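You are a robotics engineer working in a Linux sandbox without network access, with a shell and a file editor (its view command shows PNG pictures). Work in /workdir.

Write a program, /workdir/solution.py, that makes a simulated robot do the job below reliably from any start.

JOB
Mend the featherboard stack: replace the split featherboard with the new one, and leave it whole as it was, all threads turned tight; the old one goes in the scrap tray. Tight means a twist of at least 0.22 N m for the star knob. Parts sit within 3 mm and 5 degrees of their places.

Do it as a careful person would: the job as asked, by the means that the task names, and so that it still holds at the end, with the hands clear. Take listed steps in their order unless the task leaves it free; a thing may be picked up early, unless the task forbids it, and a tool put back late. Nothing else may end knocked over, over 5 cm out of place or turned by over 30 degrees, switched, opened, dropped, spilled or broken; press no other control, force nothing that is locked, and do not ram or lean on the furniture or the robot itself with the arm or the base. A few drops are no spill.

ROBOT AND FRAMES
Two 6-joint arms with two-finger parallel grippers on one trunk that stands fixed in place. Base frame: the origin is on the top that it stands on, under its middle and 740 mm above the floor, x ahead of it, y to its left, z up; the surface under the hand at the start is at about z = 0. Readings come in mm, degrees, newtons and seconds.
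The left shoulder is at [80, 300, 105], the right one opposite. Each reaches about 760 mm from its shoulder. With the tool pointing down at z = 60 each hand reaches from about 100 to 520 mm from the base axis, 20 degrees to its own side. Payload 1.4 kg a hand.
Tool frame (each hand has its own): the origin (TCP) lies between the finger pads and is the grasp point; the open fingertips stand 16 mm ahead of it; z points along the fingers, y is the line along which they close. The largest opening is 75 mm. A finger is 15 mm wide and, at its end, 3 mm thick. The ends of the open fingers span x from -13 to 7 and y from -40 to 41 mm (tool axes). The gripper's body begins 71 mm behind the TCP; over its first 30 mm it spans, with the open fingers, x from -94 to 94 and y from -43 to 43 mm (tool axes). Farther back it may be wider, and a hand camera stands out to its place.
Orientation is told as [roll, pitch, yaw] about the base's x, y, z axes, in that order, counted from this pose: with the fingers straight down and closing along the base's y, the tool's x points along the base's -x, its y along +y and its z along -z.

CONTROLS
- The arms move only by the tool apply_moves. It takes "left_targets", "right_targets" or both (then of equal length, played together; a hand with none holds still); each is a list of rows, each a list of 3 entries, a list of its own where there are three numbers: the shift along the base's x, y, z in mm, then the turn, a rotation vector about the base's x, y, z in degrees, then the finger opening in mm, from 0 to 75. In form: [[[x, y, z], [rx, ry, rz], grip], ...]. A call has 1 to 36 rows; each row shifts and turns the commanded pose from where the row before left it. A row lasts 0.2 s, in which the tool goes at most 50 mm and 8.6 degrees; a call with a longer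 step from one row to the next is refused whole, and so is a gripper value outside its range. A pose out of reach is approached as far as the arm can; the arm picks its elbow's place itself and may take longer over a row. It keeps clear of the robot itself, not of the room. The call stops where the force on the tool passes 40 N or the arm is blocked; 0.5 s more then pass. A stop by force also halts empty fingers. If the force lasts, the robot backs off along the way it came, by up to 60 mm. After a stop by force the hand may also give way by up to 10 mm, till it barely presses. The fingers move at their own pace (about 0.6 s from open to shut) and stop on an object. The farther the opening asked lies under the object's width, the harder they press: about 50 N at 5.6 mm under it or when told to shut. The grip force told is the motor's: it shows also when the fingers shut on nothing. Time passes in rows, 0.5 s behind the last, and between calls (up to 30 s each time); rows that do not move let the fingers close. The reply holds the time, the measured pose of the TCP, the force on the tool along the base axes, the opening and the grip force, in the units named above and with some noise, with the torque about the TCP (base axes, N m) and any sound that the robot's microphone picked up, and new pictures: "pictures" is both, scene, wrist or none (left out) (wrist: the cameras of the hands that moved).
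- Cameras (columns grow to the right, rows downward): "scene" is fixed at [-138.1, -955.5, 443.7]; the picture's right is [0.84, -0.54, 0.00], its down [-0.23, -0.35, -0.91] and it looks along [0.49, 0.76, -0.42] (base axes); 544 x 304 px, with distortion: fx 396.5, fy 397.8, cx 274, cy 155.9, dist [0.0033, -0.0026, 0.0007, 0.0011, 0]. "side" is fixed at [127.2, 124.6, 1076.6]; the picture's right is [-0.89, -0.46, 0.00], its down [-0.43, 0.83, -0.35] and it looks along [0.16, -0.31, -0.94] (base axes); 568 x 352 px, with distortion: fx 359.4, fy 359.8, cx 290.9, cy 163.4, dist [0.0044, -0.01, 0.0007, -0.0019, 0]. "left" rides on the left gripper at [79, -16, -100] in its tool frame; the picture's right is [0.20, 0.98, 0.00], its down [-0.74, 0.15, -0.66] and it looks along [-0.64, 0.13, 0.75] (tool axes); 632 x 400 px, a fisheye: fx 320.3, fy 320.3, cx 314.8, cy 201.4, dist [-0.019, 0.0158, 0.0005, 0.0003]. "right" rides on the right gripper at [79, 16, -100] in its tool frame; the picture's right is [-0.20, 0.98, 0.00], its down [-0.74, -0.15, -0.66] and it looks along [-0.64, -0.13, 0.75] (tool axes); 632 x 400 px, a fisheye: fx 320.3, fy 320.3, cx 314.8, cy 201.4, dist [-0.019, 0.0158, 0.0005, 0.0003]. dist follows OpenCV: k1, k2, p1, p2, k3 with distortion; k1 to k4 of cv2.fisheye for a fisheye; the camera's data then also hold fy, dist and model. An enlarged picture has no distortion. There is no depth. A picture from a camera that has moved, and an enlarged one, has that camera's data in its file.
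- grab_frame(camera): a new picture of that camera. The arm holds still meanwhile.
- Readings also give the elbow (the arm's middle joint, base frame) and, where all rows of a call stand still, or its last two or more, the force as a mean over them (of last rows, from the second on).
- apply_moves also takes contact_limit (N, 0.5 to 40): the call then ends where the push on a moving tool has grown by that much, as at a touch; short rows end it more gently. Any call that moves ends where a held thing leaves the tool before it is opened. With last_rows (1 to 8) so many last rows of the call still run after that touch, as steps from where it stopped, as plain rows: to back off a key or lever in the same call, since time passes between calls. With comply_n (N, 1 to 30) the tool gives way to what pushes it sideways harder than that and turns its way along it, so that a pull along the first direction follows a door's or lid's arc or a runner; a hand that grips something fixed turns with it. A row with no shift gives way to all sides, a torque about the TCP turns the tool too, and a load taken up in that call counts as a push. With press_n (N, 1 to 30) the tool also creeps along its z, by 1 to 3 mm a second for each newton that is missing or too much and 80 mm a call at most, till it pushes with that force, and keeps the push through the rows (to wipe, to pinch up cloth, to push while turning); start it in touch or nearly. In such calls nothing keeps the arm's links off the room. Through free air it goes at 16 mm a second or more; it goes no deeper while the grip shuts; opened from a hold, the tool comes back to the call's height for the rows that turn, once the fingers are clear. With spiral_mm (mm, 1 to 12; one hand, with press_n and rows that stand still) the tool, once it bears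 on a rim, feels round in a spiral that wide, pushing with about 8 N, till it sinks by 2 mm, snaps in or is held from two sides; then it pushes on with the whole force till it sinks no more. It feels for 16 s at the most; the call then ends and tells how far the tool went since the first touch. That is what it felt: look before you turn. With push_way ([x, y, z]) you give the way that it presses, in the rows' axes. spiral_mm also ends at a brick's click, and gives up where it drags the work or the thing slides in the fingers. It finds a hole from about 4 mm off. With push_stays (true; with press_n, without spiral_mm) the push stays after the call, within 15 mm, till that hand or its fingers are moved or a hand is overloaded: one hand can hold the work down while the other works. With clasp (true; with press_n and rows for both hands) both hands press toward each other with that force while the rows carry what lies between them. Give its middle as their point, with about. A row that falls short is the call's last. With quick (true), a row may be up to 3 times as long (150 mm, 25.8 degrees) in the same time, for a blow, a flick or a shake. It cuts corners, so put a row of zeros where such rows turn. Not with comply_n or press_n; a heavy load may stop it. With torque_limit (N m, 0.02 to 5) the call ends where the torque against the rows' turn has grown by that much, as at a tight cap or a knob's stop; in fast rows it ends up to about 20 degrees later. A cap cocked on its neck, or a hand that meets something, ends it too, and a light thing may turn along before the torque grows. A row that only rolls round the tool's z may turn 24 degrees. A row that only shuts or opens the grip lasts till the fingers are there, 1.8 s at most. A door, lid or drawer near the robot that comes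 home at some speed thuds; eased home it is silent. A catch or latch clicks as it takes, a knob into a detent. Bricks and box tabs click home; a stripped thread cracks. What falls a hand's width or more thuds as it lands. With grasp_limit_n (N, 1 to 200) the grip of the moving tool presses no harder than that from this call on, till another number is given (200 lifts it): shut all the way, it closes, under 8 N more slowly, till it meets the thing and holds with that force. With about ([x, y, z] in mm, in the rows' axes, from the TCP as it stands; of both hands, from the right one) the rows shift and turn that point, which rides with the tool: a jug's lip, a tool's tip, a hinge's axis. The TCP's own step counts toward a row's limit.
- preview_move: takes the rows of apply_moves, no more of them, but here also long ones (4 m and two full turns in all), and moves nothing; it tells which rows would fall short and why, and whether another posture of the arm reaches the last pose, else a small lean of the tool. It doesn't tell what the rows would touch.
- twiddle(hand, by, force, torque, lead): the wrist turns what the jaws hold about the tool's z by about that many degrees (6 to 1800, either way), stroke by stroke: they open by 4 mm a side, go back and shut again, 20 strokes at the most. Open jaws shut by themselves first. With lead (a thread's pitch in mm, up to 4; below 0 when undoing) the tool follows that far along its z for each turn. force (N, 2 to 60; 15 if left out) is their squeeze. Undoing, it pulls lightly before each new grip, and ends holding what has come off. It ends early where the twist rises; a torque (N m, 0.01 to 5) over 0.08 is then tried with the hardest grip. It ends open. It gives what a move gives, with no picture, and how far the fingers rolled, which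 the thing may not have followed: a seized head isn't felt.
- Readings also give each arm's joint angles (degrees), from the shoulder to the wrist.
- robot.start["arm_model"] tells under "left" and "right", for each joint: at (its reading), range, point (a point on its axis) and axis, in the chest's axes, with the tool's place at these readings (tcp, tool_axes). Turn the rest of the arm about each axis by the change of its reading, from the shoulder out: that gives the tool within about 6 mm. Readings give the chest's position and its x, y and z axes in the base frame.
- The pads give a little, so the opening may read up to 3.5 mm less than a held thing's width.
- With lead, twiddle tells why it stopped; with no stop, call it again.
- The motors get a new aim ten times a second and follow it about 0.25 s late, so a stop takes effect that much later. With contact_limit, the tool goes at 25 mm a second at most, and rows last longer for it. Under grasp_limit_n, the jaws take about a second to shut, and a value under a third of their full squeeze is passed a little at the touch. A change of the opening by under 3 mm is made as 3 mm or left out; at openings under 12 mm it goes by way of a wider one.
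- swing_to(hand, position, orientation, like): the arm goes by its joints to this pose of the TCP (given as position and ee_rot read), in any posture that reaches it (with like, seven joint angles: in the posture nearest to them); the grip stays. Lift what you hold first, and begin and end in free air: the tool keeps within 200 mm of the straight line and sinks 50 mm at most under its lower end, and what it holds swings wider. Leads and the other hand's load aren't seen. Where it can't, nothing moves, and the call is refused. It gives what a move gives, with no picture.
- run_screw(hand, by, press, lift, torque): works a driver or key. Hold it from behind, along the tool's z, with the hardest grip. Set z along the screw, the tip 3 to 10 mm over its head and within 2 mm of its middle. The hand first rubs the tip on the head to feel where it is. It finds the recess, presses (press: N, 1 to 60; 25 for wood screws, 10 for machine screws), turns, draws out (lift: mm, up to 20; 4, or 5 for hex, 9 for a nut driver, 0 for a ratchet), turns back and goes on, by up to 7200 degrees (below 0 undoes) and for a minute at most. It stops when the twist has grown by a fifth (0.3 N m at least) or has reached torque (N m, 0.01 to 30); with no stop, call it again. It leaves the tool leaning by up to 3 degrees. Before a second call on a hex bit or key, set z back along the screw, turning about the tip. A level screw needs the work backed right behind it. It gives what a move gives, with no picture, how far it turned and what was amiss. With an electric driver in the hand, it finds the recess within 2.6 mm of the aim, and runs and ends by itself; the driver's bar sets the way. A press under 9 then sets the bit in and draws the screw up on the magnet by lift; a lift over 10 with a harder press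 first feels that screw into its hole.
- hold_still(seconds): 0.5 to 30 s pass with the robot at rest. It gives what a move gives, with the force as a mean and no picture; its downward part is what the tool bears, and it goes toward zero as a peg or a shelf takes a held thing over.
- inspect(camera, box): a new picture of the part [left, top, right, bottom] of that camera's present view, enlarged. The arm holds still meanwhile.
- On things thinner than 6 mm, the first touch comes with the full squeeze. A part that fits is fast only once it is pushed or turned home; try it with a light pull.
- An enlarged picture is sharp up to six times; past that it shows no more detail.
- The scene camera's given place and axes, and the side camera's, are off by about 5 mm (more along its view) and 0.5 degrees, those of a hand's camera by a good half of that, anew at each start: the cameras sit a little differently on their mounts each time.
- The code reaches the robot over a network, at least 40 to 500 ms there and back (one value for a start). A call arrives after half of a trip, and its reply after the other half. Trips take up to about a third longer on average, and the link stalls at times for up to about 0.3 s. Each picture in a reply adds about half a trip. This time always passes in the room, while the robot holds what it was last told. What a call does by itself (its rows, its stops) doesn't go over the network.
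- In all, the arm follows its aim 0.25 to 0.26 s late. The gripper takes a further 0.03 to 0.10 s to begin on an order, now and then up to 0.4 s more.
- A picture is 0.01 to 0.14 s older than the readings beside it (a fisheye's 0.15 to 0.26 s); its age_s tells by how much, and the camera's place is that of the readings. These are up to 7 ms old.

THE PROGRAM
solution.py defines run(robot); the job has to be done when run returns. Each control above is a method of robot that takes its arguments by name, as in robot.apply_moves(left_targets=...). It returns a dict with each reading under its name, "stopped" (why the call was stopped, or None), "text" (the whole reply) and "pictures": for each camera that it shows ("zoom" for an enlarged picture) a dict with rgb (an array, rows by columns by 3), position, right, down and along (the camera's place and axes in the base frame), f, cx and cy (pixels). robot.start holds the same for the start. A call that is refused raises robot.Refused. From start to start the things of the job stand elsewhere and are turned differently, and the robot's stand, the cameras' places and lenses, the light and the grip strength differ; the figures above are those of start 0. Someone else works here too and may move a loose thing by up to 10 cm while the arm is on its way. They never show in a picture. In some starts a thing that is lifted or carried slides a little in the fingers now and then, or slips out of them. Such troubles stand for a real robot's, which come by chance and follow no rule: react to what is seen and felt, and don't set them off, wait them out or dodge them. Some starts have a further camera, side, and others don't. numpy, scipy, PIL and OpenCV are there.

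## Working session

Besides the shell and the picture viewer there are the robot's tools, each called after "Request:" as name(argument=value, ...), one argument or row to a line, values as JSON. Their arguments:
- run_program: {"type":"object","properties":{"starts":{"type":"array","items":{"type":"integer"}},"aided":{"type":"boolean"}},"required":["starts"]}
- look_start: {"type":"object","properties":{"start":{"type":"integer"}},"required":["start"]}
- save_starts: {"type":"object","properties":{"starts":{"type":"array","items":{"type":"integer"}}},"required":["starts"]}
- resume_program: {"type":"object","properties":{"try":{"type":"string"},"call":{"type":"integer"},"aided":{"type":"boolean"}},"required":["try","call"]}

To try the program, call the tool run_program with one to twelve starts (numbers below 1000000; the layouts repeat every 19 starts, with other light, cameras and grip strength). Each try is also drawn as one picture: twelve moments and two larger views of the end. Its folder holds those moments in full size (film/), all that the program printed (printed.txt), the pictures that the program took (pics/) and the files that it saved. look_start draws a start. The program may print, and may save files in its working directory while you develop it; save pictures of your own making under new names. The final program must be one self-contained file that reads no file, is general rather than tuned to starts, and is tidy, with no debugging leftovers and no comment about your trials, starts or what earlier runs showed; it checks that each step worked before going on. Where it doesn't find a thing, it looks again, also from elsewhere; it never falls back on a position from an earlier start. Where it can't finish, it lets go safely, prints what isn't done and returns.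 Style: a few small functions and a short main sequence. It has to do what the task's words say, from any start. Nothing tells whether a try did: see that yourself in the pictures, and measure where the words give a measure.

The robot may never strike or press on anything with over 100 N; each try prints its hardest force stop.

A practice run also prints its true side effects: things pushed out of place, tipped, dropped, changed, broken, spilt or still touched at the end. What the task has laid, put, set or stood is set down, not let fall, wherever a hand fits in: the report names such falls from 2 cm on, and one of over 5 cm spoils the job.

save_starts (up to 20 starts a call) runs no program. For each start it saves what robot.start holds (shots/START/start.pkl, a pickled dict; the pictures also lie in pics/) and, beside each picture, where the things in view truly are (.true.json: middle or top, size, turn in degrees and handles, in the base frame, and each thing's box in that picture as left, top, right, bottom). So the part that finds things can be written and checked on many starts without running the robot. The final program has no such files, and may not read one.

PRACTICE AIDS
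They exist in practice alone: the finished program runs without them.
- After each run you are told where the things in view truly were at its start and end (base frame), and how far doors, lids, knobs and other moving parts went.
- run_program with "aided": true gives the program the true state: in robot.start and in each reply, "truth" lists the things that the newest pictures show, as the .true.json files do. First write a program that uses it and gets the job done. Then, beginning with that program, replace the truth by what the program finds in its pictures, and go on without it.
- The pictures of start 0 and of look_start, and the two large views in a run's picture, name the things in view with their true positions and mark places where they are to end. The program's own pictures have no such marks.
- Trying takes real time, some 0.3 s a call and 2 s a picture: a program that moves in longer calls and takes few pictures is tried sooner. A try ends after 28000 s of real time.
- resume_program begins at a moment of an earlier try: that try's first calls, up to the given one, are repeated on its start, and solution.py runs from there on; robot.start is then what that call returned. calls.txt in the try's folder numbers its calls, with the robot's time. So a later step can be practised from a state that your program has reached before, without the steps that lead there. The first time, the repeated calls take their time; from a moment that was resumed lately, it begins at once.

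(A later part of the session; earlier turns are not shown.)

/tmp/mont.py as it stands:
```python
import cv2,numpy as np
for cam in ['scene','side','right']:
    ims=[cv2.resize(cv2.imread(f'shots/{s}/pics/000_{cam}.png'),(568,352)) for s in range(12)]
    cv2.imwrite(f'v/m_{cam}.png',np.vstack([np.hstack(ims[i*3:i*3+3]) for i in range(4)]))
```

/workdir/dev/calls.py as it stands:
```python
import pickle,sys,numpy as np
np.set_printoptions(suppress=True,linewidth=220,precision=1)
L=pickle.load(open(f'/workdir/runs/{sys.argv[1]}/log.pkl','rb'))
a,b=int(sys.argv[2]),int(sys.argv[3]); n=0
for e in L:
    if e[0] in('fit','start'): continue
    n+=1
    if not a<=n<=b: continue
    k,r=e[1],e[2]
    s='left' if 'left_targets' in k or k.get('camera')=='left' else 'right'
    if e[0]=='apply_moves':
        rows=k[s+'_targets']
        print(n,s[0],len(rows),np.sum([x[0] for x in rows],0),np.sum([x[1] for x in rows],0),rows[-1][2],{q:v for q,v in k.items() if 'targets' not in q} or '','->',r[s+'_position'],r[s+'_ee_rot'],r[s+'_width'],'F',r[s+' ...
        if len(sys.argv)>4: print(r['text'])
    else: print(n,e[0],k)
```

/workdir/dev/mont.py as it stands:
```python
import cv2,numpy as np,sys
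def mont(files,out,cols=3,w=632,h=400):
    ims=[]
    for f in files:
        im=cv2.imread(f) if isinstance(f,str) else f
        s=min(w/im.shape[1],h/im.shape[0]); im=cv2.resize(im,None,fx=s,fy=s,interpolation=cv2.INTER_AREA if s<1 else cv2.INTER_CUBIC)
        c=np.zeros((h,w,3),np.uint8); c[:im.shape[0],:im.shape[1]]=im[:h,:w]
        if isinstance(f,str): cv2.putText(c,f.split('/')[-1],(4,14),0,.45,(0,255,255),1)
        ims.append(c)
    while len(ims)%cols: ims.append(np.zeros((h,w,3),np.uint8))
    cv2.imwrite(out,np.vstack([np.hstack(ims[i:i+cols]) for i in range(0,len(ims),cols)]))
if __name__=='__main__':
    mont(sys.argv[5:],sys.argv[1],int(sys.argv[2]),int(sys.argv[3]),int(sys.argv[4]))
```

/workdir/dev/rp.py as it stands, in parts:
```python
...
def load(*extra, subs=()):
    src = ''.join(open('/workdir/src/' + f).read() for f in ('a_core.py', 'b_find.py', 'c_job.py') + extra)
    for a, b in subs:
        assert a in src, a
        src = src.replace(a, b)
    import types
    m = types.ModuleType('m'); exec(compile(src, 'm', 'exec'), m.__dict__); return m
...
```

```bash
cd /workdir && for s in 19 25; do echo "== $s"; grep -n 'pick clamp bar' runs/021_start$s/dbg.txt | head -3; done; awk 'NR>=118 && NR<=150' runs/021_start19/dbg.txt | cut -c1-200; echo; awk 'NR>=130 && NR<=172' runs/021_start25/dbg.txt | cut -c1-180
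```

```text
== 19
46:> pick clamp bar (0.1 -0.2 52.0 0.0 0.0 0.1) c179 t403.8
123:> pick clamp bar (-107.7 -137.9 0.0 0.0 0.0 1.0) c328 t643.6
183:> pick clamp bar (34.4 75.2 0.0 0.0 0.0 89.0) c404 t808.8
== 25
49:> pick clamp bar (0.1 -0.5 52.0 0.0 0.0 0.1) c183 t422.7
172:> pick clamp bar (-111.6 -119.2 0.0 0.0 0.0 -0.3) c379 t772.7
217:> pick clamp bar (-133.1 -22.8 0.0 0.0 0.0 -17.7) c428 t881.3
  look 65 c320 r (5.8 0.8 103.7 -89.2 -0.3 -0.5) moved (-1.6 1.4 0.6) [st 0.82/259] [tray 0.16/32] [old 0.70/23] [bar 0.73/15 (0.8 1.5 0.0 -0.1)] [knob 0.95/92] [knob 0.74/35] [*red 0.63/173]
  look 66 c322 r (8.3 -2.0 99.7 -89.8 -0.2 -0.2) moved (0.1 -0.1 0.2) [st 0.83/254] [tray 0.12/32] [old 0.56/18] [bar 0.82/17 (-0.4 0.2 0.0 1.1)] [knob 0.94/88] [knob 0.67/27] [*red 0.61/173]
< slip_over (-0.0 0.4 66.3 -0.2 0.2 0.0) c324
  look 67 c328 r (9.5 -1.3 89.0 -90.1 -0.2 0.1) moved (0.1 -0.2 -0.1) [st 0.79/322] [tray 0.34/41] [red 0.90/147] [knob 0.94/82] [knob 0.67/18]
CHECKPOINT red featherboard 328
> pick clamp bar (-107.7 -137.9 0.0 0.0 0.0 1.0) c328 t643.6
  look 68 c330 r (-107.0 -136.3 62.4 -88.8 0.4 -0.3) moved (-0.2 0.2 -0.7) [old 1.00/25 (-1.4 -0.1 0.0 -0.1)] [bar 0.75/162]
  look 69 c335 r (-108.4 -138.3 43.5 -89.8 -0.0 0.2) moved (-0.0 -0.1 -0.0) [bar 0.79/166]
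  look 70 c338 r (-107.8 -139.0 26.5 -90.1 -0.2 -0.1) moved (-0.0 -0.1 0.0) [bar 0.80/150]
  look 71 c341 r (-110.4 -137.6 52.6 -89.9 -0.0 -0.3) moved (0.6 -0.4 0.2) [tray 0.75/16 (-2.5 1.2 0.0 0.8)] [old 0.70/50] [*bar 0.85/129]
> stack clamp bar (-110.6 -137.5 32.5 -0.0 0.3 0.1) c341 t660.7
> slip_over clamp bar (-110.6 -137.5 32.5 -0.0 0.3 0.1) c341 t660.7
  look 72 c343 r (-1.9 -1.2 102.7 -90.4 -0.1 -0.2) moved (-0.5 -0.4 0.6) [st 0.87/290] [tray 0.20/15] [red 0.78/64] [knob 0.94/93] [knob 0.78/41] [*bar 0.83/128]
  look 73 c345 r (0.2 -0.3 101.6 -90.1 0.1 0.2) moved (-0.0 -0.3 0.1) [st 0.86/292] [tray 0.19/16] [red 0.78/63] [knob 0.95/91] [knob 0.76/37] [*bar 0.89/128]
< slip_over (0.2 0.2 67.1 0.1 -0.2 0.0) c350
  look 74 c355 r (0.7 1.5 106.2 -89.9 0.1 0.8) moved (-0.2 1.1 -0.1) [st 0.83/289] [tray 0.30/27] [old 0.56/25] [red 0.80/105] [bar 0.52/129] [knob 0.93/91] [knob 0.73/41]
! stack: the clamp bar is not where it should be
> recover clamp bar (0.0 0.0 52.0 0.0 0.0 0.0) c355 t680.8
> on_studs clamp bar  c357 t684.7
  look 75 c359 r (0.6 0.1 124.3 79.5 0.0 0.3) moved (0.2 0.2 -0.1) [st 0.78/403] [new 0.98/44] [red 0.45/110] [knob 0.77/52]
  identify clamp bar 5 False 0.60/0 None 
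> find clamp bar  c359 t690.7
  look 76 c361 r (-10.2 1.1 135.7 10.7 -0.0 -0.1) moved (-0.0 0.4 0.2) [st 0.82/593] [tray 0.83/87 (1.8 -0.7 0.0 -0.4)] [old 0.71/120] [new 0.82/98] [sp 0.96/49] [red 0.83/127]
  identify clamp bar 5 False 0.60/0 None 
  look 77 c363 r (11.7 151.9 138.6 34.6 -0.4 0.1) moved (0.2 -0.6 -0.2) [st 0.75/522] [new 0.79/19] [red 0.66/79]
  identify clamp bar 7 False 0.60/0 None 
  look 78 c365 r (70.5 14.7 133.0 10.4 0.2 -0.2) moved (0.3 0.3 -0.8) [st 0.83/471] [tray 0.94/35 (2.3 -0.1 0.0 -0.4)] [old 0.71/97] [red 0.81/78]
  identify clamp bar 8 False 0.60/0 None 
  look 79 c367 r (63.8 -137.0 133.4 -14.9 0.0 -0.4) moved (-0.0 -0.3 -0.3) [st 0.82/374] [tray 0.85/120 (-0.2 -1.6 0.0 -0.2)] [old 0.87/229]
  identify clamp bar 7 False 0.60/0 None 
  look 80 c369 r (-55.1 104.9 135.2 34.6 -0.0 0.2) moved (-1.0 -0.3 2.0) [st 0.75/586] [tray 0.12/16] [new 0.96/114] [sp 0.96/51] [red 0.79/151]
  identify clamp bar 4 False 0.60/0 None 
  look 81 c371 r (-107.2 -15.9 136.4 10.4 0.3 -0.2) moved (0.2 0.3 0.5) [st 0.60/219] [tray 0.75/134 (-1.1 1.6 0.0 1.1)] [old 0.76/170] [new 1.00/67] [sp 0.99/69] [red 0.79/85] [knob 0.91/74] [knob 0.

> pick red featherboard (-67.7 -66.4 0.0 0.0 0.0 -5.5) c329 t672.1
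  look 68 c331 r (-58.8 -67.2 64.7 -95.2 -0.2 0.4) moved (-0.1 -0.1 -0.2) [st 0.78/82] [tray 0.48/21] [sp 0.88/51] [red 0.92/179] [bar 0.69/144] [knob 0.77/71]
  look 69 c333 r (-59.0 -67.0 44.5 -95.5 0.1 0.1) moved (0.2 0.4 0.1) [st 0.74/54] [sp 0.93/58] [red 0.82/193] [bar 0.74/106] [knob 0.68/53]
! pick: something is in the way of the right arm
> recover red featherboard (-67.4 -66.3 0.0 0.0 0.0 -5.7) c334 t685.0
> find red featherboard  c336 t688.6
  look 70 c338 r (-40.6 -61.3 135.6 9.1 0.1 0.1) moved (0.5 0.2 -0.6) [st 0.83/696] [tray 0.75/93 (0.1 -1.9 0.0 -0.1)] [old 0.72/169] [new 0.88/95] [sp 0.94/123] [bar 0.87/75] [kno
  identify red featherboard 8 True 0.94/162 (-67.2 -66.1 0.0 0.0 0.0 -5.6) 
< find (-67.2 -66.1 0.0 0.0 0.0 -5.6) c338
< recover (-67.2 -66.1 0.0 0.0 0.0 -5.6) c338
> pick red featherboard (-67.2 -66.1 0.0 0.0 0.0 -5.6) c338 t693.0
  look 71 c340 r (-56.7 -67.1 63.9 -95.1 0.0 0.4) moved (-0.5 0.0 0.3) [st 0.68/82] [tray 0.38/21] [sp 0.89/46] [red 0.91/181] [bar 0.68/132] [knob 0.76/67]
  look 72 c342 r (-57.7 -67.6 45.0 -95.6 -0.2 0.1) moved (0.1 -0.2 0.1) [st 0.68/63] [sp 0.89/53] [red 0.88/189] [bar 0.74/106] [knob 0.64/50]
! pick: something is in the way of the right arm
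> recover red featherboard (-67.5 -66.2 0.0 0.0 0.0 -5.7) c343 t705.8
> find red featherboard  c345 t709.3
  look 73 c347 r (-40.2 -61.1 133.9 9.3 -0.1 0.0) moved (0.4 0.1 -0.4) [st 0.82/693] [tray 0.73/93] [old 0.73/168] [new 0.89/95] [sp 0.95/129] [bar 0.87/69] [knob 0.79/24] [knob 0.
  identify red featherboard 8 True 0.93/162 (-67.4 -66.2 0.0 0.0 0.0 -5.5) 
< find (-67.4 -66.2 0.0 0.0 0.0 -5.5) c347
< recover (-67.4 -66.2 0.0 0.0 0.0 -5.5) c347
> pick red featherboard (-67.4 -66.2 0.0 0.0 0.0 -5.5) c347 t713.8
  look 74 c349 r (-58.1 -67.6 63.6 -95.2 0.1 0.3) moved (-0.6 0.7 0.2) [st 0.76/84] [tray 0.45/20] [sp 0.89/46] [red 0.90/180] [bar 0.69/137] [knob 0.77/71]
  look 75 c351 r (-58.2 -67.5 45.0 -95.6 0.0 0.2) moved (0.4 -0.0 -0.2) [st 0.67/54] [sp 0.95/56] [red 0.85/189] [bar 0.72/107] [knob 0.68/50]
! pick: something is in the way of the right arm
> recover red featherboard (-67.5 -66.2 0.0 0.0 0.0 -5.7) c352 t726.5
> find red featherboard  c354 t730.1
  look 76 c356 r (-40.0 -60.9 133.7 9.3 0.0 0.0) moved (0.1 -0.8 -0.3) [st 0.82/694] [tray 0.73/95] [old 0.73/168] [new 0.89/95] [sp 0.95/128] [bar 0.87/70] [knob 0.79/24] [knob 0.
  identify red featherboard 8 True 0.93/162 (-67.4 -66.2 0.0 0.0 0.0 -5.5) 
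< find (-67.4 -66.2 0.0 0.0 0.0 -5.5) c356
< recover (-67.4 -66.2 0.0 0.0 0.0 -5.5) c356
> pick red featherboard (-67.4 -66.2 0.0 0.0 0.0 -5.5) c356 t734.5
  look 77 c358 r (-56.7 -67.8 63.1 -95.1 0.1 0.3) moved (-0.3 0.5 -0.2) [st 0.80/87] [tray 0.40/20] [sp 0.96/45] [red 0.92/181] [bar 0.68/130] [knob 0.78/64]
  look 78 c361 r (-58.0 -67.8 45.7 -95.6 0.0 0.3) moved (0.3 -0.4 0.5) [st 0.68/57] [sp 0.95/58] [red 0.90/182] [bar 0.72/106] [knob 0.68/50]
  look 79 c363 r (-57.5 -67.1 26.1 -96.1 -0.0 -0.2) moved (0.1 -0.3 -0.2) [st 0.62/32] [sp 0.93/54] [red 0.80/199] [bar 0.80/81] [knob 0.62/39]
  look 80 c366 r (-59.7 -65.2 55.3 -95.9 -0.2 -0.5) moved (0.0 0.4 -0.1) [st 0.57/89] [sp 0.83/46] [bar 0.81/31] [knob 0.89/53] [*red 0.80/172]
> stack red featherboard (-69.2 -64.6 31.2 -0.2 0.5 -5.0) c366 t753.9
> slip_over red featherboard (-69.2 -64.6 31.2 -0.2 0.5 -5.0) c366 t753.9
  look 81 c368 r (3.1 -2.5 107.0 -90.8 -0.2 -0.5) moved (-0.0 -1.0 -0.0) [st 0.87/252] [tray 0.33/24] [old 0.69/16] [new 0.86/21] [bar 0.87/52] [knob 0.88/93] [knob 0.31/16] [*red 
  look 82 c370 r (10.2 2.3 105.3 -91.2 -0.1 0.1) moved (0.1 0.3 -0.1) [st 0.83/268] [tray 0.43/35] [bar 0.81/52] [knob 0.88/78] [*red 0.80/172]
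< slip_over (0.4 -0.4 66.8 0.0 -0.2 -0.0) c375
  look 83 c379 r (9.8 -0.2 96.4 -90.7 0.2 0.6) moved (-0.4 0.6 -0.1) [st 0.85/327] [tray 0.46/35] [red 0.96/140] [bar 0.80/15 (0.5 1.4 0.0 0.4)] [knob 0.81/62]
CHECKPOINT red featherboard 379
> pick clamp bar (-111.6 -119.2 0.0 0.0 0.0 -0.3) c379 t772.7
```

```bash
cd /workdir && python3 dev/mont.py v/a.png 3 520 520 runs/021_start19/look073.jpg runs/021_start19/look074.jpg runs/021_start19/look075.jpg runs/021_start25/look069.jpg runs/021_start25/look079.jpg runs/021_start25/look070.jpg
```

```text
(no output)
```

View /workdir/v/a.png

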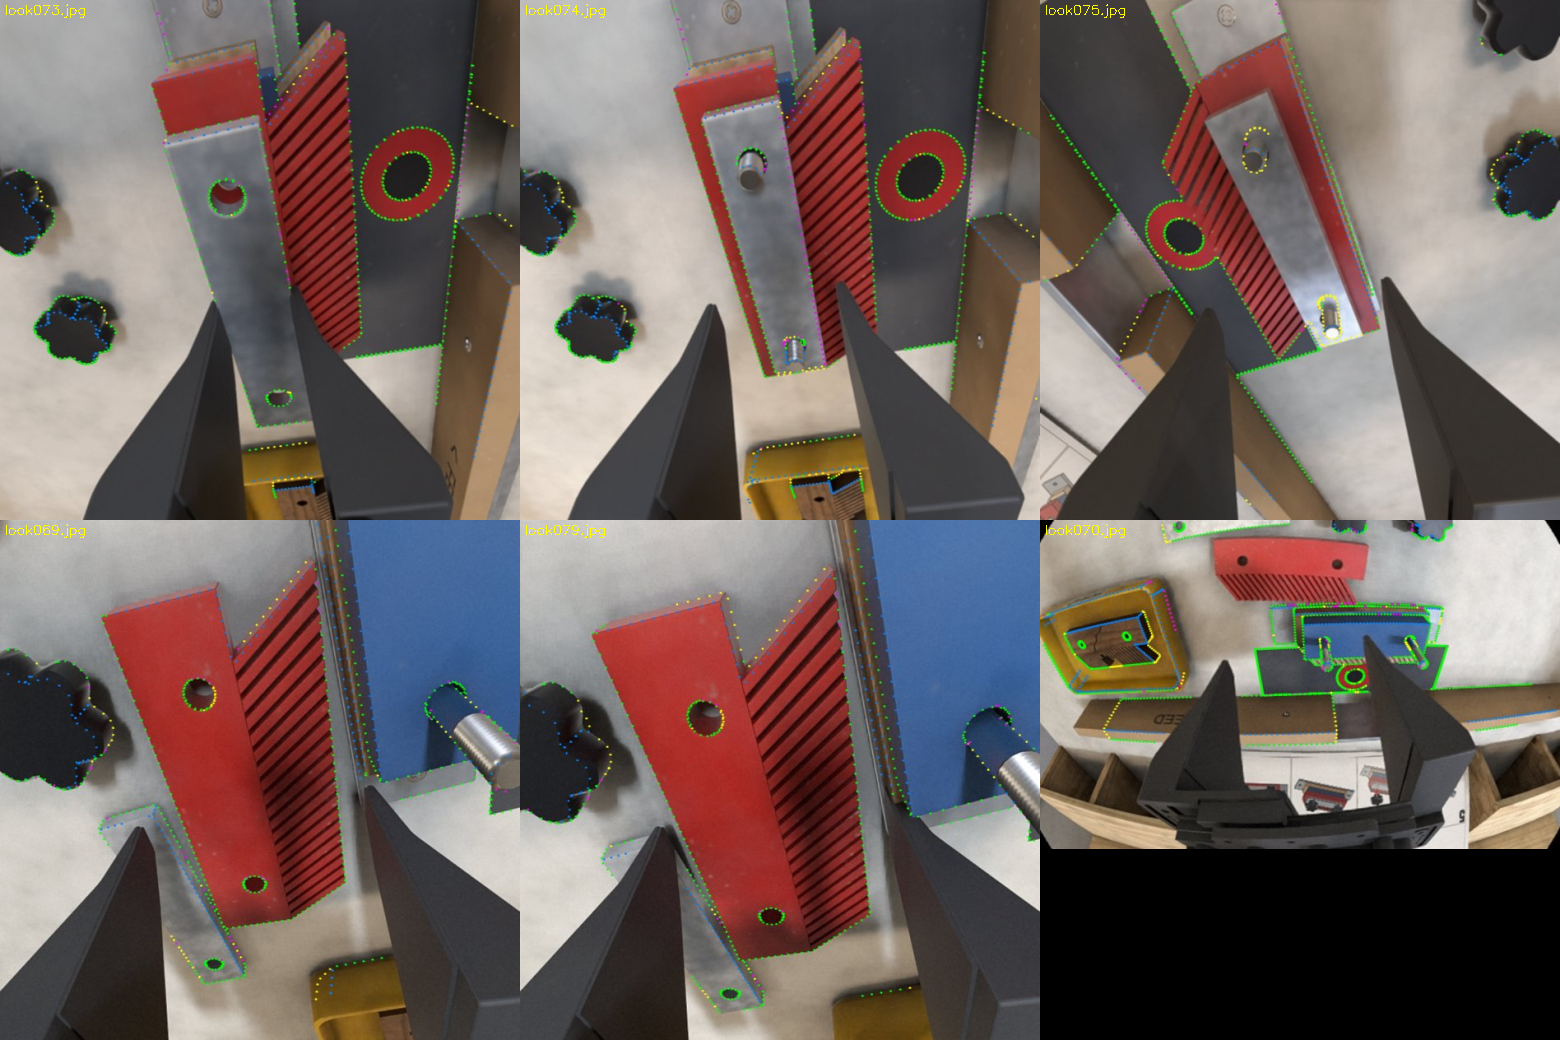

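```bash
cd /workdir && grep -n 'screw_on' runs/021_start23/dbg.txt | head; awk '/pick clamp bar/{c++} c>=2' runs/021_start23/dbg.txt | cut -c1-230
```

```text
149:> screw_on star knob (-122.3 -2.7 32.7 -0.2 0.1 0.7) c381 t732.8
163:> screw_on star knob (-110.8 -70.6 31.9 0.1 0.2 0.5) c471 t928.4
> pick clamp bar (-138.6 68.1 0.0 0.0 0.0 90.4) c341 t674.4
  look 73 c343 r (-136.4 70.4 64.4 0.1 0.2 0.4) moved (0.2 -0.0 0.0) [st 0.61/71] [new 0.94/31] [red 1.00/15] [bar 0.92/155 (-0.3 1.7 0.0 -0.1)] [knob 0.95/87 (0.1 -0.7 0.0 -1.5)] [knob 0.78/18]
  look 74 c348 r (-139.8 69.1 43.3 0.3 0.3 -0.3) moved (-0.1 0.0 -0.2) [st 0.66/64] [new 1.00/17] [bar 0.94/157] [knob 0.85/62]
  look 75 c353 r (-137.9 68.9 25.6 0.1 -0.1 0.0) moved (0.9 0.1 0.1) [st 0.91/43] [new 0.93/15] [bar 0.90/161] [knob 0.83/47 (1.2 0.2 0.0 0.3)]
  look 76 c356 r (-137.0 70.8 55.6 -0.0 0.1 0.1) moved (-0.6 -0.3 -0.3) [st 0.45/38] [new 1.00/25] [knob 0.95/84] [*bar 0.73/123]
> stack clamp bar (-138.7 70.6 33.5 0.1 -0.1 90.1) c356 t694.4
> slip_over clamp bar (-138.7 70.6 33.5 0.1 -0.1 90.1) c356 t694.4
  look 77 c358 r (-0.7 0.3 107.7 -89.6 -0.3 -0.3) moved (-0.1 0.8 -0.1) [st 0.88/278] [tray 0.38/16] [old 0.91/47] [red 0.76/63] [knob 0.77/53] [knob 0.94/86] [*bar 0.84/123]
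  look 78 c360 r (1.4 -1.3 102.5 -89.9 -0.3 0.2) moved (-0.1 0.2 0.2) [st 0.89/280] [tray 0.25/16] [old 0.88/34] [red 0.91/47] [knob 0.71/45] [knob 0.96/84] [*bar 0.85/124]
< slip_over (-0.0 1.3 68.2 -0.0 -0.2 -0.0) c364
  look 79 c368 r (1.1 -1.0 108.8 -90.4 0.1 0.3) moved (0.2 -0.6 0.1) [st 0.87/265] [tray 0.47/34] [old 0.84/69] [new 0.93/15] [red 0.95/96] [bar 0.87/121] [knob 0.75/51] [knob 0.94/83]
CHECKPOINT clamp bar 368
> pick star knob (-121.8 -0.1 0.0 0.0 0.0 0.4) c368 t712.5
  look 80 c370 r (-119.7 0.8 67.9 60.0 0.2 0.5) moved (-0.3 0.3 0.0) [st 0.54/68] [new 1.00/27] [sp 1.00/16] [knob 0.84/86 (-0.3 -1.0 0.0 0.3)] [knob 0.67/52]
  look 81 c375 r (-122.2 -1.0 49.7 60.8 0.1 0.1) moved (-0.3 -0.0 0.0) [st 0.47/47] [new 1.00/15] [knob 0.81/86] [knob 0.60/48]
  look 82 c378 r (-122.8 -2.3 30.6 60.4 -0.0 0.0) moved (-0.4 -0.0 0.2) [st 0.57/37] [knob 0.84/82] [knob 0.55/40]
  look 83 c381 r (-122.4 -2.8 57.6 60.3 0.2 -0.0) moved (0.2 0.1 0.1) [st 0.56/48] [new 1.00/20] [sp 1.00/17] [knob 0.60/58] [*knob 0.90/62]
> screw_on star knob (-122.3 -2.7 32.7 -0.2 0.1 0.7) c381 t732.8
> slip_over star knob (-122.3 -2.7 32.7 -0.2 0.1 0.7) c381 t732.8
  look 84 c383 r (-1.9 -39.1 107.9 92.3 0.1 0.4) moved (0.1 0.8 -1.1) [st 0.88/360] [new 1.00/16] [red 0.92/73] [bar 0.78/90] [knob 0.59/22] [*knob 0.73/62]
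  look 85 c385 r (0.6 -40.4 104.6 92.7 -0.0 -0.1) moved (-0.2 0.2 -0.0) [st 0.87/354] [new 1.00/16] [red 0.89/72] [bar 0.80/90] [knob 0.56/16] [*knob 0.75/61]
< slip_over (-0.2 -39.9 67.7 0.0 -0.0 32.7) c390
  tighten True 0.57 z 60.8 c458
  look 86 c461 r (-0.7 -40.5 118.6 41.3 1.1 0.3) moved (0.4 -0.6 0.1) [st 0.87/430] [new 0.97/40] [sp 1.00/41] [red 0.86/87] [bar 0.68/50] [knob 0.70/81 (-0.1 0.1 -0.9 22.5)]
  identify star knob 3 True 0.70/80 (-0.2 -39.9 59.9 0.0 0.0 55.6) (-0.1 0.1 -0.0 0.0 0.0 0.4)
CHECKPOINT knob 461
> pick star knob (-110.5 -70.4 0.0 0.0 0.0 -0.4) c461 t913.2
  look 87 c463 r (-109.5 -71.2 69.7 29.9 -0.0 -0.2) moved (0.5 0.5 0.6) [st 0.91/66] [new 0.95/63] [sp 0.84/57 (-1.0 -0.1 0.0 -0.1)] [red 1.00/36] [bar 0.64/36] [knob 0.93/15] [knob 0.80/82]
  look 88 c466 r (-111.1 -70.7 49.5 29.1 -0.2 -0.3) moved (-0.2 -0.0 0.1) [st 0.94/62] [new 0.89/64] [sp 0.70/53] [red 1.00/25] [knob 0.77/84]
  look 89 c468 r (-111.9 -70.4 31.2 29.2 0.0 -0.1) moved (-0.2 -0.1 0.0) [st 0.95/61] [new 0.65/51] [sp 0.45/29] [knob 0.70/83]
  look 90 c471 r (-112.1 -71.1 56.4 29.2 0.2 0.2) moved (0.2 -0.0 0.0) [st 0.93/44] [new 0.88/41] [sp 0.71/45] [red 1.00/21] [*knob 0.76/63 (-0.1 -0.2 0.0 -1.2)]
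> screw_on star knob (-110.8 -70.6 31.9 0.1 0.2 0.5) c471 t928.4
> slip_over star knob (-110.8 -70.6 31.9 0.1 0.2 0.5) c471 t928.4
  look 91 c473 r (0.8 37.9 108.0 106.6 -0.0 0.3) moved (0.3 -1.3 -1.0) [st 0.87/270] [red 0.91/65] [bar 0.95/57] [knob 0.90/20] [*knob 0.81/64]
  look 92 c475 r (-0.1 39.0 103.4 106.6 0.0 0.3) moved (-0.0 -0.3 -0.0) [st 0.91/261] [red 0.89/65] [bar 0.91/53] [knob 0.84/19] [*knob 0.83/63]
< slip_over (0.1 39.5 67.1 -0.0 0.4 78.5) c477
  tighten False 0.4 z 62.2 c526
  tighten True 0.78 z 61.6 c537
  look 93 c540 r (0.3 39.5 120.8 88.5 0.9 0.5) moved (-0.1 1.2 -0.3) [st 0.85/273] [red 0.92/60] [bar 0.86/36] [knob 0.73/22] [knob 0.78/87 (0.0 -0.0 0.2 -5.0)]
  identify star knob 3 True 0.82/87 (0.1 39.9 61.9 0.0 0.0 73.2) (0.0 -0.1 0.1 0.0 0.0 -0.1)
CHECKPOINT knob 540
> retighten star knob (0.2 -40.4 59.9 0.0 0.0 55.7) c540 t1075.4
  look 94 c542 r (-0.2 -39.8 116.2 92.5 -0.0 -0.2) moved (-0.3 0.4 0.4) [st 0.93/336] [new 1.00/16] [red 0.95/108] [bar 0.85/54] [knob 0.72/86] [knob 0.94/81]
  tighten True 0.67 z 59.9 c548
  look 95 c551 r (-0.3 -39.7 117.7 88.7 0.2 0.3) moved (0.0 -0.7 0.0) [st 0.92/342] [new 1.00/16] [red 0.93/95] [bar 0.76/50] [knob 0.76/86 (-0.1 0.0 0.3 -4.1)] [knob 0.95/81]
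  identify star knob 3 True 0.74/86 (-0.1 -40.2 60.2 0.0 0.0 51.6) (-0.0 -0.0 0.1 0.0 0.0 -0.1)
```

```bash
cd /workdir && for s in 20 21 22 26; do echo == $s; awk '/> screw_on/{c++} c>=1' runs/021_start$s/dbg.txt | grep -v '  look' | cut -c1-150; done
```

```text
== 20
> screw_on star knob (-111.0 96.4 32.1 -0.3 0.6 -0.2) c343 t600.6
> slip_over star knob (-111.0 96.4 32.1 -0.3 0.6 -0.2) c343 t600.6
< slip_over (0.5 -39.2 68.1 -0.0 -0.1 91.0) c352
  tighten True 0.67 z 60.5 c425
  identify star knob 3 True 0.71/79 (-0.1 -39.9 59.7 0.0 0.0 112.9) (-0.1 0.0 -0.2 0.0 0.0 0.6)
CHECKPOINT knob 428
> pick star knob (-20.6 147.8 0.0 0.0 0.0 -0.9) c428 t783.2
> screw_on star knob (-20.0 148.6 30.7 -0.0 0.5 -0.8) c443 t801.9
> slip_over star knob (-20.0 148.6 30.7 -0.0 0.5 -0.8) c443 t801.9
< slip_over (0.3 40.2 67.4 0.0 -0.1 105.6) c451
  tighten True 0.55 z 60.3 c522
  identify star knob 3 True 0.79/84 (0.0 39.9 59.0 0.0 0.0 127.9) (0.0 -0.0 -0.1 0.0 0.0 0.7)
CHECKPOINT knob 525
> retighten star knob (-0.3 -40.3 59.7 0.0 0.0 113.0) c525 t981.8
  tighten True 0.59 z 59.7 c533
  identify star knob 3 True 0.70/87 (-0.1 -40.2 59.7 0.0 0.0 109.4) (-0.0 0.0 -0.0 0.0 0.0 -0.0)
== 21
> screw_on star knob (-73.7 -104.2 31.3 -0.3 0.6 0.4) c406 t785.2
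> slip_over star knob (-73.7 -104.2 31.3 -0.3 0.6 0.4) c406 t785.2
< slip_over (0.3 -40.5 67.6 -0.1 0.1 71.5) c414
  tighten True 0.64 z 60.0 c486
  identify star knob 3 True 0.77/84 (-0.1 -39.9 59.8 0.0 0.0 92.8) (-0.0 0.0 0.0 0.0 0.0 0.2)
CHECKPOINT knob 489
> pick star knob (-20.1 149.7 0.0 0.0 0.0 -0.7) c489 t983.9
> screw_on star knob (-20.9 149.0 31.0 0.0 0.2 -0.4) c502 t1003.5
> slip_over star knob (-20.9 149.0 31.0 0.0 0.2 -0.4) c502 t1003.5
< slip_over (-0.3 40.6 68.4 -0.2 -0.1 114.9) c508
  tighten True 0.55 z 61.1 c578
  identify star knob 3 True 0.81/84 (0.0 39.9 59.8 0.0 0.0 138.1) (0.0 -0.0 0.1 0.0 0.0 0.7)
CHECKPOINT knob 581
> retighten star knob (-0.1 -39.9 59.8 0.0 0.0 92.7) c581 t1195.9
  tighten True 0.6 z 59.8 c589
  identify star knob 3 True 0.75/85 (-0.1 -40.1 60.0 0.0 0.0 89.2) (-0.0 0.0 -0.0 0.0 0.0 -0.0)
== 22
> screw_on star knob (-123.0 -50.2 33.3 -0.2 0.3 0.7) c384 t718.5
> slip_over star knob (-123.0 -50.2 33.3 -0.2 0.3 0.7) c384 t718.5
< slip_over (0.4 -40.1 67.4 0.1 -0.1 32.2) c391
  tighten True 0.6 z 60.3 c462
  identify star knob 3 True 0.77/77 (-0.1 -40.0 59.4 0.0 0.0 56.7) (-0.0 0.0 0.2 0.0 0.0 1.0)
CHECKPOINT knob 465
> pick star knob (-19.2 140.1 0.0 0.0 0.0 -0.2) c465 t909.2
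> screw_on star knob (-20.7 140.0 32.6 -0.1 0.4 0.7) c477 t927.6
> slip_over star knob (-20.7 140.0 32.6 -0.1 0.4 0.7) c477 t927.6
< slip_over (0.6 39.3 67.7 0.0 -0.0 107.1) c492
  tighten True 0.61 z 61.1 c563
  identify star knob 3 True 0.77/83 (-0.0 40.0 59.3 0.0 0.0 129.7) (-0.0 -0.0 -1.9 0.0 0.0 22.7)
CHECKPOINT knob 566
> retighten star knob (0.1 -40.1 59.4 0.0 0.0 56.7) c566 t1127.3
  tighten True 0.55 z 59.4 c574
  identify star knob 3 True 0.72/85 (0.0 -39.8 59.6 0.0 0.0 52.7) (-0.0 -0.0 0.1 0.0 0.0 -0.0)
== 26
> screw_on star knob (-119.5 -2.5 31.1 -0.2 0.4 0.3) c416 t796.5
> slip_over star knob (-119.5 -2.5 31.1 -0.2 0.4 0.3) c416 t796.5
< slip_over (0.1 -39.9 67.1 0.0 0.1 31.7) c422
  tighten True 0.63 z 60.0 c492
  identify star knob 3 True 0.73/81 (0.0 -39.9 59.8 0.0 0.0 60.3) (0.0 0.0 -0.0 0.0 0.0 0.4)
CHECKPOINT knob 495
> pick star knob (-109.4 -71.3 0.0 0.0 0.0 -0.4) c495 t986.5
> screw_on star knob (-108.7 -73.2 33.3 -0.4 0.4 -0.3) c509 t1006.6
> slip_over star knob (-108.7 -73.2 33.3 -0.4 0.4 -0.3) c509 t1006.6
< slip_over (0.6 38.7 68.1 -0.1 0.3 78.3) c518
  tighten True 0.55 z 60.9 c588
  identify star knob 3 True 0.78/87 (-0.0 39.9 59.6 0.0 0.0 103.4) (0.0 -0.0 0.0 0.0 0.0 1.2)
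CHECKPOINT knob 591
> retighten star knob (-0.0 -40.0 59.8 0.0 0.0 60.3) c591 t1201.0
  tighten True 0.57 z 59.8 c599
  identify star knob 3 True 0.75/84 (-0.0 -40.0 59.9 0.0 0.0 55.5) (-0.0 -0.0 0.0 0.0 0.0 -0.1)
```

```bash
cd /workdir && cat > dev/tr.py <<'EOF'
import pickle,sys,numpy as np
run=sys.argv[1]; a,b=int(sys.argv[2]),int(sys.argv[3]); names=sys.argv[4:]
log = pickle.load(open(f'/workdir/runs/{run}/log.pkl', 'rb'))
calls=[e for e in log if e[0] not in('fit','start')]
last={}
for n in range(a,min(b,len(calls))+1):
    r=calls[n-1][2]
    if not r.get('pictures'): continue
    for t in r.get('truth',[]):
        if any(k in t['name'] for k in names):
            print(n,{k:v for k,v in t.items() if k not in('box','boxes')})
EOF
python3 dev/tr.py 021_start23 360 368 'clamp' | cut -c1-400;  python3 dev/tr.py 021_start23 461 461 'clamp' knob| cut -c1-400; python3 dev/tr.py 021_start23 540 540 'clamp' knob red spacer | cut -c1-400; python3 dev/calls.py 021_start23 364 367;  python3 dev/calls.py 021_start23 519 539; python3 dev/mont.py v/a.png 3 520 520 runs/021_start23/look079.jpg runs/021_start23/look093.jpg runs/021_start23/look095.jpg
```

```text
360 {'name': 'clamp bar', 'centre': [351.0, -249.0, 85.0], 'size': [112.0, 24.0, 8.0], 'yaw': -90.0, 'tilt': 0, 'foot_top_z': [81.0, 89.0]}
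368 {'name': 'clamp bar', 'centre': [351.0, -249.0, 57.0], 'size': [112.0, 24.0, 8.0], 'yaw': -90.0, 'tilt': 2, 'foot_top_z': [52.0, 63.0]}
461 {'name': 'clamp bar', 'centre': [351.0, -249.0, 57.0], 'size': [112.0, 24.0, 8.0], 'yaw': -90.0, 'tilt': 2, 'foot_top_z': [52.0, 63.0]}
461 {'name': 'star knob', 'centre': [240.0, -320.0, 13.0], 'size': [39.0, 39.0, 27.0], 'yaw': 90.0, 'tilt': 0, 'foot_top_z': [0.0, 27.0]}
461 {'name': 'star knob', 'centre': [350.0, -290.0, 74.0], 'size': [39.0, 39.0, 27.0], 'yaw': -94.0, 'tilt': 0, 'foot_top_z': [60.0, 87.0]}
540 {'name': 'spacer block', 'centre': [350.0, -250.0, 29.0], 'size': [116.0, 36.0, 18.0], 'yaw': -90.0, 'tilt': 0, 'foot_top_z': [20.0, 38.0]}
540 {'name': 'red featherboard', 'centre': [359.0, -249.0, 45.0], 'size': [130.0, 58.0, 14.0], 'yaw': -90.0, 'tilt': 0, 'foot_top_z': [38.0, 52.0]}
540 {'name': 'clamp bar', 'centre': [351.0, -249.0, 57.0], 'size': [112.0, 24.0, 8.0], 'yaw': -90.0, 'tilt': 2, 'foot_top_z': [52.0, 63.0]}
540 {'name': 'star knob', 'centre': [350.0, -210.0, 76.0], 'size': [39.0, 39.0, 27.0], 'yaw': 164.0, 'tilt': 0, 'foot_top_z': [62.0, 89.0]}
540 {'name': 'star knob', 'centre': [350.0, -290.0, 74.0], 'size': [39.0, 39.0, 27.0], 'yaw': -94.0, 'tilt': 0, 'foot_top_z': [60.0, 87.0]}
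364 r 5 [ -0.2  -0.1 -10.7] [ 0.1 -0.1  0. ] 0.0  -> [350.9, -251.7, 85.3] [-2.6, -1.1, -91.6] 23.1 F [1.1, 0.1, 0.4] Tz -0.01 707.4 
365 r 5 [ -0.1  -0.  -20. ] [ 0.  0. -0.] 0.0  -> [351.4, -251.8, 69.9] [-2.4, -1.1, -91.6] 23.1 F [0.7, -0.4, 2.4] Tz 0.01 709.1 
366 r 4 [0.5 1.2 5.8] [-0.1 -0.4 -0. ] 40.0  -> [351.3, -251.7, 70.2] [-2.4, -0.9, -91.7] 39.9 F [-0.5, -0.1, -0.2] Tz -0.01 711.0 
367 r 4 [ 0.3  0.  35. ] [-0.  0.  0.] 40.0  -> [351.7, -251.7, 103.7] [-2.6, -0.9, -91.7] 39.9 F [-0.5, -0.2, -0.5] Tz 0.0 712.5 
519 r 2 [ 0.   0.  -0.1] [-0.2 -0.1 -4. ] 0.0  -> [351.0, -212.5, 83.2] [-3.0, 0.6, -40.4] 37.4 F [-1.1, 0.3, 0.0] Tz 0.18 1049.2 
520 r 2 [ 0.   0.  -0.1] [-0.2 -0.1 -4. ] 0.0  -> [351.2, -212.0, 83.0] [-2.9, 0.1, -44.2] 37.4 F [0.2, 1.4, -0.5] Tz 0.15 1050.2 
521 r 2 [ 0.   0.  -0.1] [-0.2 -0.1 -4. ] 0.0  -> [351.3, -211.9, 82.9] [-2.9, 0.0, -47.6] 37.4 F [-0.4, -0.6, 0.9] Tz 0.17 1051.3 
522 r 2 [ 0.  -0.  -0.1] [-0.2 -0.1 -4. ] 0.0  -> [351.3, -212.1, 82.8] [-2.9, -0.2, -51.7] 37.4 F [0.9, 0.0, 1.1] Tz 0.26 1052.4 
523 r 2 [ 0.  -0.  -0.1] [-0.2 -0.1 -4. ] 0.0  -> [351.3, -212.0, 82.5] [-2.9, -0.5, -55.5] 37.2 F [0.9, -0.7, -0.6] Tz 0.26 1053.5 
524 r 2 [ 0.  -0.  -0.1] [-0.2 -0.1 -4. ] 0.0  -> [351.3, -211.9, 82.5] [-2.9, -0.7, -59.2] 37.2 F [1.4, -1.3, -0.1] Tz 0.35 1054.6 
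525 r 2 [ 0.  -0.  -0.1] [-0.2 -0.1 -4. ] 0.0  -> [351.4, -212.2, 82.4] [-3.0, -0.7, -62.8] 37.2 F [1.0, -0.8, -0.3] Tz 0.33 1055.7 
526 r 2 [ 0.  -0.  -0.1] [-0.2 -0.1 -4. ] 0.0  -> [351.3, -212.3, 82.2] [-2.8, -1.1, -66.9] 37.2 F [1.8, -0.7, 1.4] Tz 0.4 1056.8 
527 r 3 [ 0.  -0.  -0.7] [-0.1 -0.1 -3.3] 56.0  -> [352.6, -213.0, 82.0] [-2.7, -1.2, -72.9] 56.3 F [0.4, -0.2, 1.3] Tz 0.04 1058.2 
528 r 13 [ 0.  -2.7  1.5] [  6.3   4.8 179.8] 56.0 {'quick': True} -> [351.7, -215.2, 83.0] [2.8, 1.4, 106.3] 56.3 F [0.4, 0.6, 0.3] Tz -0.01 1061.5 
529 r 3 [-0.4  0.3  0.4] [ 0.1 -0.2 -0.1] 0.0  -> [351.2, -215.7, 84.4] [2.2, 1.4, 106.3] 37.0 F [0.9, 1.6, 0.8] Tz -0.06 1063.6 
530 r 2 [-0. -0. -4.] [-0. -0.  0.] 0.0  -> [351.3, -215.5, 84.3] [2.2, 1.4, 106.3] 37.0 F [2.2, 2.2, 3.5] Tz -0.08 1064.7 
531 r 24 [-0.   2.7 -1.5] [  -6.3   -4.8 -179.8] 0.0 {'torque_limit': 0.2} -> [351.3, -216.5, 84.4] [2.3, 1.7, 105.0] 36.8 F [1.0, 1.9, 1.6] Tz -0.15 1065.7 stopped in row 2 (right hand): the torque grew by the amount asked; the commanded pose is now the measured one
532 r 2 [-0.4  2.1 -0.4] [ 0.1  0.  -4. ] 0.0  -> [351.4, -215.8, 84.3] [2.3, 1.7, 104.1] 36.8 F [0.1, -1.3, -0.1] Tz 0.3 1066.8 
533 r 2 [-0.   0.1  0.1] [-0.1 -0.1 -4. ] 0.0  -> [351.4, -215.9, 84.4] [2.3, 2.0, 101.1] 36.8 F [1.1, -0.6, 0.3] Tz 0.37 1067.9 
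534 r 2 [-0.   0.1  0.1] [-0.1 -0.1 -4. ] 0.0  -> [351.4, -216.0, 84.7] [2.5, 2.4, 97.4] 36.8 F [1.1, -1.8, 0.2] Tz 0.4 1069.0 
535 r 2 [-0.   0.1  0.1] [-0.1 -0.1 -4. ] 0.0  -> [351.3, -215.9, 84.7] [2.5, 2.6, 93.9] 36.8 F [-0.8, -1.6, 0.4] Tz 0.52 1070.1 
536 r 2 [-0.   0.1  0.1] [-0.1 -0.1 -4. ] 0.0  -> [350.9, -215.6, 84.9] [2.1, 2.9, 90.4] 36.8 F [2.6, -1.1, 0.4] Tz 0.5 1071.2 
537 r 2 [-0.   0.1  0.1] [-0.1 -0.1 -4. ] 0.0  -> [350.9, -215.5, 84.9] [2.0, 3.1, 86.8] 36.8 F [-2.6, -1.7, 0.5] Tz 0.78 1072.4 
538 r 3 [ 0.1 -1.5  0.5] [-0.8  0.4  5.8] 54.0  -> [350.9, -215.1, 85.0] [2.1, 2.9, 87.1] 53.8 F [-0.4, -0.3, 0.6] Tz -0.04 1073.9 
539 r 4 [ 0.1  0.  35. ] [ 0. -0.  0.] 54.0  -> [351.4, -215.8, 119.0] [2.4, 3.0, 87.4] 53.8 F [-0.1, 0.5, -0.3] Tz -0.01 1075.4 
```

View /workdir/v/a.png

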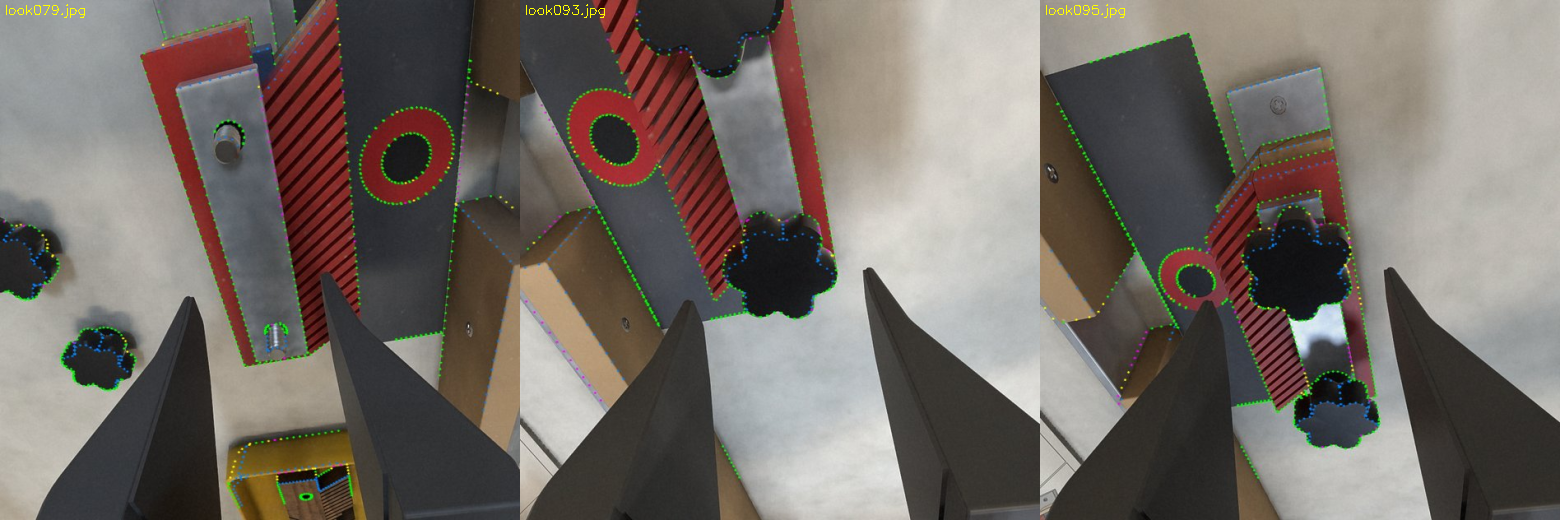

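```bash
cd /workdir && awk 'NR>=150' runs/021_start24/dbg.txt | grep -v 'False\|  look' | cut -c1-150 | head -50; python3 dev/tr.py 021_start24 362 366 clamp | cut -c1-200; echo; awk 'NR>=182' runs/021_start25/dbg.txt | grep -v 'False\|  look' | cut -c1-150 | head -30;  python3 dev/tr.py 021_start25 394 398 clamp knob| cut -c1-200
```

```text
> recover clamp bar (-18.0 -17.4 85.5 0.7 -0.0 -0.1) c360 t717.7
> on_studs clamp bar  c362 t720.4
> find clamp bar  c364 t726.5
  identify clamp bar 6 True 0.83/172 (-69.2 -43.6 0.0 0.0 0.0 0.0) 
< find (-69.2 -43.6 0.0 0.0 0.0 0.0) c376
< recover (-69.2 -43.6 0.0 0.0 0.0 0.0) c376
> pick clamp bar (-69.2 -43.6 0.0 0.0 0.0 0.0) c376 t757.1
> stack clamp bar (-71.7 -43.1 32.1 0.1 0.3 0.4) c391 t780.1
> slip_over clamp bar (-71.7 -43.1 32.1 0.1 0.3 0.4) c391 t780.1
< slip_over (0.4 0.5 67.9 0.1 -0.1 -0.3) c397
CHECKPOINT clamp bar 401
> pick star knob (-111.3 -31.4 0.0 0.0 0.0 -0.5) c401 t794.4
! pick: the star knob is not where it should be
> recover star knob (-111.3 -31.4 0.0 0.0 0.0 -0.5) c403 t798.6
> find star knob  c405 t802.9
> call_helper c435 t878.0
! find: the star knob is nowhere to be seen
! recover: the star knob is nowhere to be seen
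> recover star knob  c470 t958.4
> find star knob  c471 t960.0
> call_helper c501 t1033.0
! find: the star knob is nowhere to be seen
! recover: the star knob is nowhere to be seen
> recover star knob  c533 t1109.4
> find star knob  c534 t1110.9
> call_helper c564 t1177.3
! find: the star knob is nowhere to be seen
! recover: the star knob is nowhere to be seen
> recover star knob  c596 t1249.8
> find star knob  c597 t1251.3
> call_helper c627 t1326.2
! find: the star knob is nowhere to be seen
! recover: the star knob is nowhere to be seen
> recover star knob  c659 t1401.4
> find star knob  c660 t1402.9
> call_helper c690 t1474.5
! find: the star knob is nowhere to be seen
! recover: the star knob is nowhere to be seen
> recover star knob  c722 t1551.0
> find star knob  c723 t1552.5
  identify star knob 5 True 0.70/40 (-362.8 309.3 0.0 0.0 0.0 41.2) 
< find (-362.8 309.3 0.0 0.0 0.0 -18.8) c751
< recover (-362.8 309.3 0.0 0.0 0.0 -18.8) c751
> pick star knob (-362.8 309.3 0.0 0.0 0.0 -18.8) c751 t1621.4
  call 752 right hand out of reach, approached as far as the arm can: row 11 (row 11: the arm would meet the robot's body; short by 20.0 mm and 3.0 de
! pick: the star knob is not where it should be
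> recover star knob (-362.8 309.3 0.0 0.0 0.0 -18.8) c753 t1627.1
> find star knob  c756 t1632.4
> call_helper c786 t1706.7
! find: the star knob is nowhere to be seen
364 {'name': 'clamp bar', 'centre': [280.0, -293.0, 4.0], 'size': [112.0, 24.0, 8.0], 'yaw': -90.0, 'tilt': 0, 'foot_top_z': [0.0, 8.0]}
366 {'name': 'clamp bar', 'centre': [280.0, -293.0, 4.0], 'size': [112.0, 24.0, 8.0], 'yaw': -90.0, 'tilt': 0, 'foot_top_z': [0.0, 8.0]}

> recover clamp bar (-83.8 -91.4 79.9 -0.3 0.3 0.6) c392 t792.0
> find clamp bar  c394 t794.8
  identify clamp bar 8 True 0.91/177 (-147.7 -98.7 0.0 0.0 0.0 173.6) 
< find (-147.7 -98.7 0.0 0.0 0.0 -6.4) c422
< recover (-147.7 -98.7 0.0 0.0 0.0 -6.4) c422
> call_helper c422 t866.9
  identify clamp bar 8 True 0.63/67 (-133.1 -22.8 0.0 0.0 0.0 162.3) 
> pick clamp bar (-133.1 -22.8 0.0 0.0 0.0 -17.7) c428 t881.3
! pick: the clamp bar is out of reach
> recover clamp bar (-133.1 -22.8 0.0 0.0 0.0 -17.7) c428 t881.3
> find clamp bar  c429 t887.9
  identify clamp bar 8 True 0.93/175 (-147.7 -98.5 0.0 0.0 0.0 173.6) 
< find (-147.7 -98.5 0.0 0.0 0.0 -6.4) c449
< recover (-147.7 -98.5 0.0 0.0 0.0 -6.4) c449
> call_helper c449 t936.4
> recover clamp bar (-147.7 -98.5 0.0 0.0 0.0 -6.4) c480 t1010.5
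> find clamp bar  c481 t1014.5
  identify clamp bar 8 True 0.93/175 (-147.7 -98.7 0.0 0.0 0.0 173.7) 
< find (-147.7 -98.7 0.0 0.0 0.0 -6.3) c507
< recover (-147.7 -98.7 0.0 0.0 0.0 -6.3) c507
> call_helper c507 t1079.5
  identify clamp bar 8 True 0.62/112 (82.2 782.5 0.0 0.0 0.0 89.1) 
> pick clamp bar (82.2 782.5 0.0 0.0 0.0 -90.9) c532 t1141.4
! pick: the clamp bar is not where it should be
> recover clamp bar (82.2 782.5 0.0 0.0 0.0 -90.9) c534 t1148.2
  call 536 left hand out of reach, approached as far as the arm can: row 3 (row 3: joint 4 at its end (1 is at the shoulder); short by 12.0 mm and 0.0
> find clamp bar  c537 t1156.2
  identify clamp bar 8 True 0.88/162 (-147.6 -98.8 0.0 0.0 0.0 173.5) 
< find (-147.6 -98.8 0.0 0.0 0.0 -6.5) c561
< recover (-147.6 -98.8 0.0 0.0 0.0 -6.5) c561
396 {'name': 'clamp bar', 'centre': [202.0, -299.0, 4.0], 'size': [112.0, 24.0, 8.0], 'yaw': -96.0, 'tilt': 180, 'foot_top_z': [0.0, 8.0]}
396 {'name': 'star knob', 'centre': [239.0, -150.0, 13.0], 'size': [39.0, 39.0, 27.0], 'yaw': 89.0, 'tilt': 0, 'foot_top_z': [0.0, 27.0]}
396 {'name': 'star knob', 'centre': [239.0, -219.0, 13.0], 'size': [39.0, 39.0, 27.0], 'yaw': 90.0, 'tilt': 0, 'foot_top_z': [0.0, 27.0]}
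398 {'name': 'clamp bar', 'centre': [202.0, -299.0, 4.0], 'size': [112.0, 24.0, 8.0], 'yaw': -96.0, 'tilt': 180, 'foot_top_z': [0.0, 8.0]}
398 {'name': 'star knob', 'centre': [239.0, -150.0, 13.0], 'size': [39.0, 39.0, 27.0], 'yaw': 89.0, 'tilt': 0, 'foot_top_z': [0.0, 27.0]}
398 {'name': 'star knob', 'centre': [239.0, -219.0, 13.0], 'size': [39.0, 39.0, 27.0], 'yaw': 90.0, 'tilt': 0, 'foot_top_z': [0.0, 27.0]}
```

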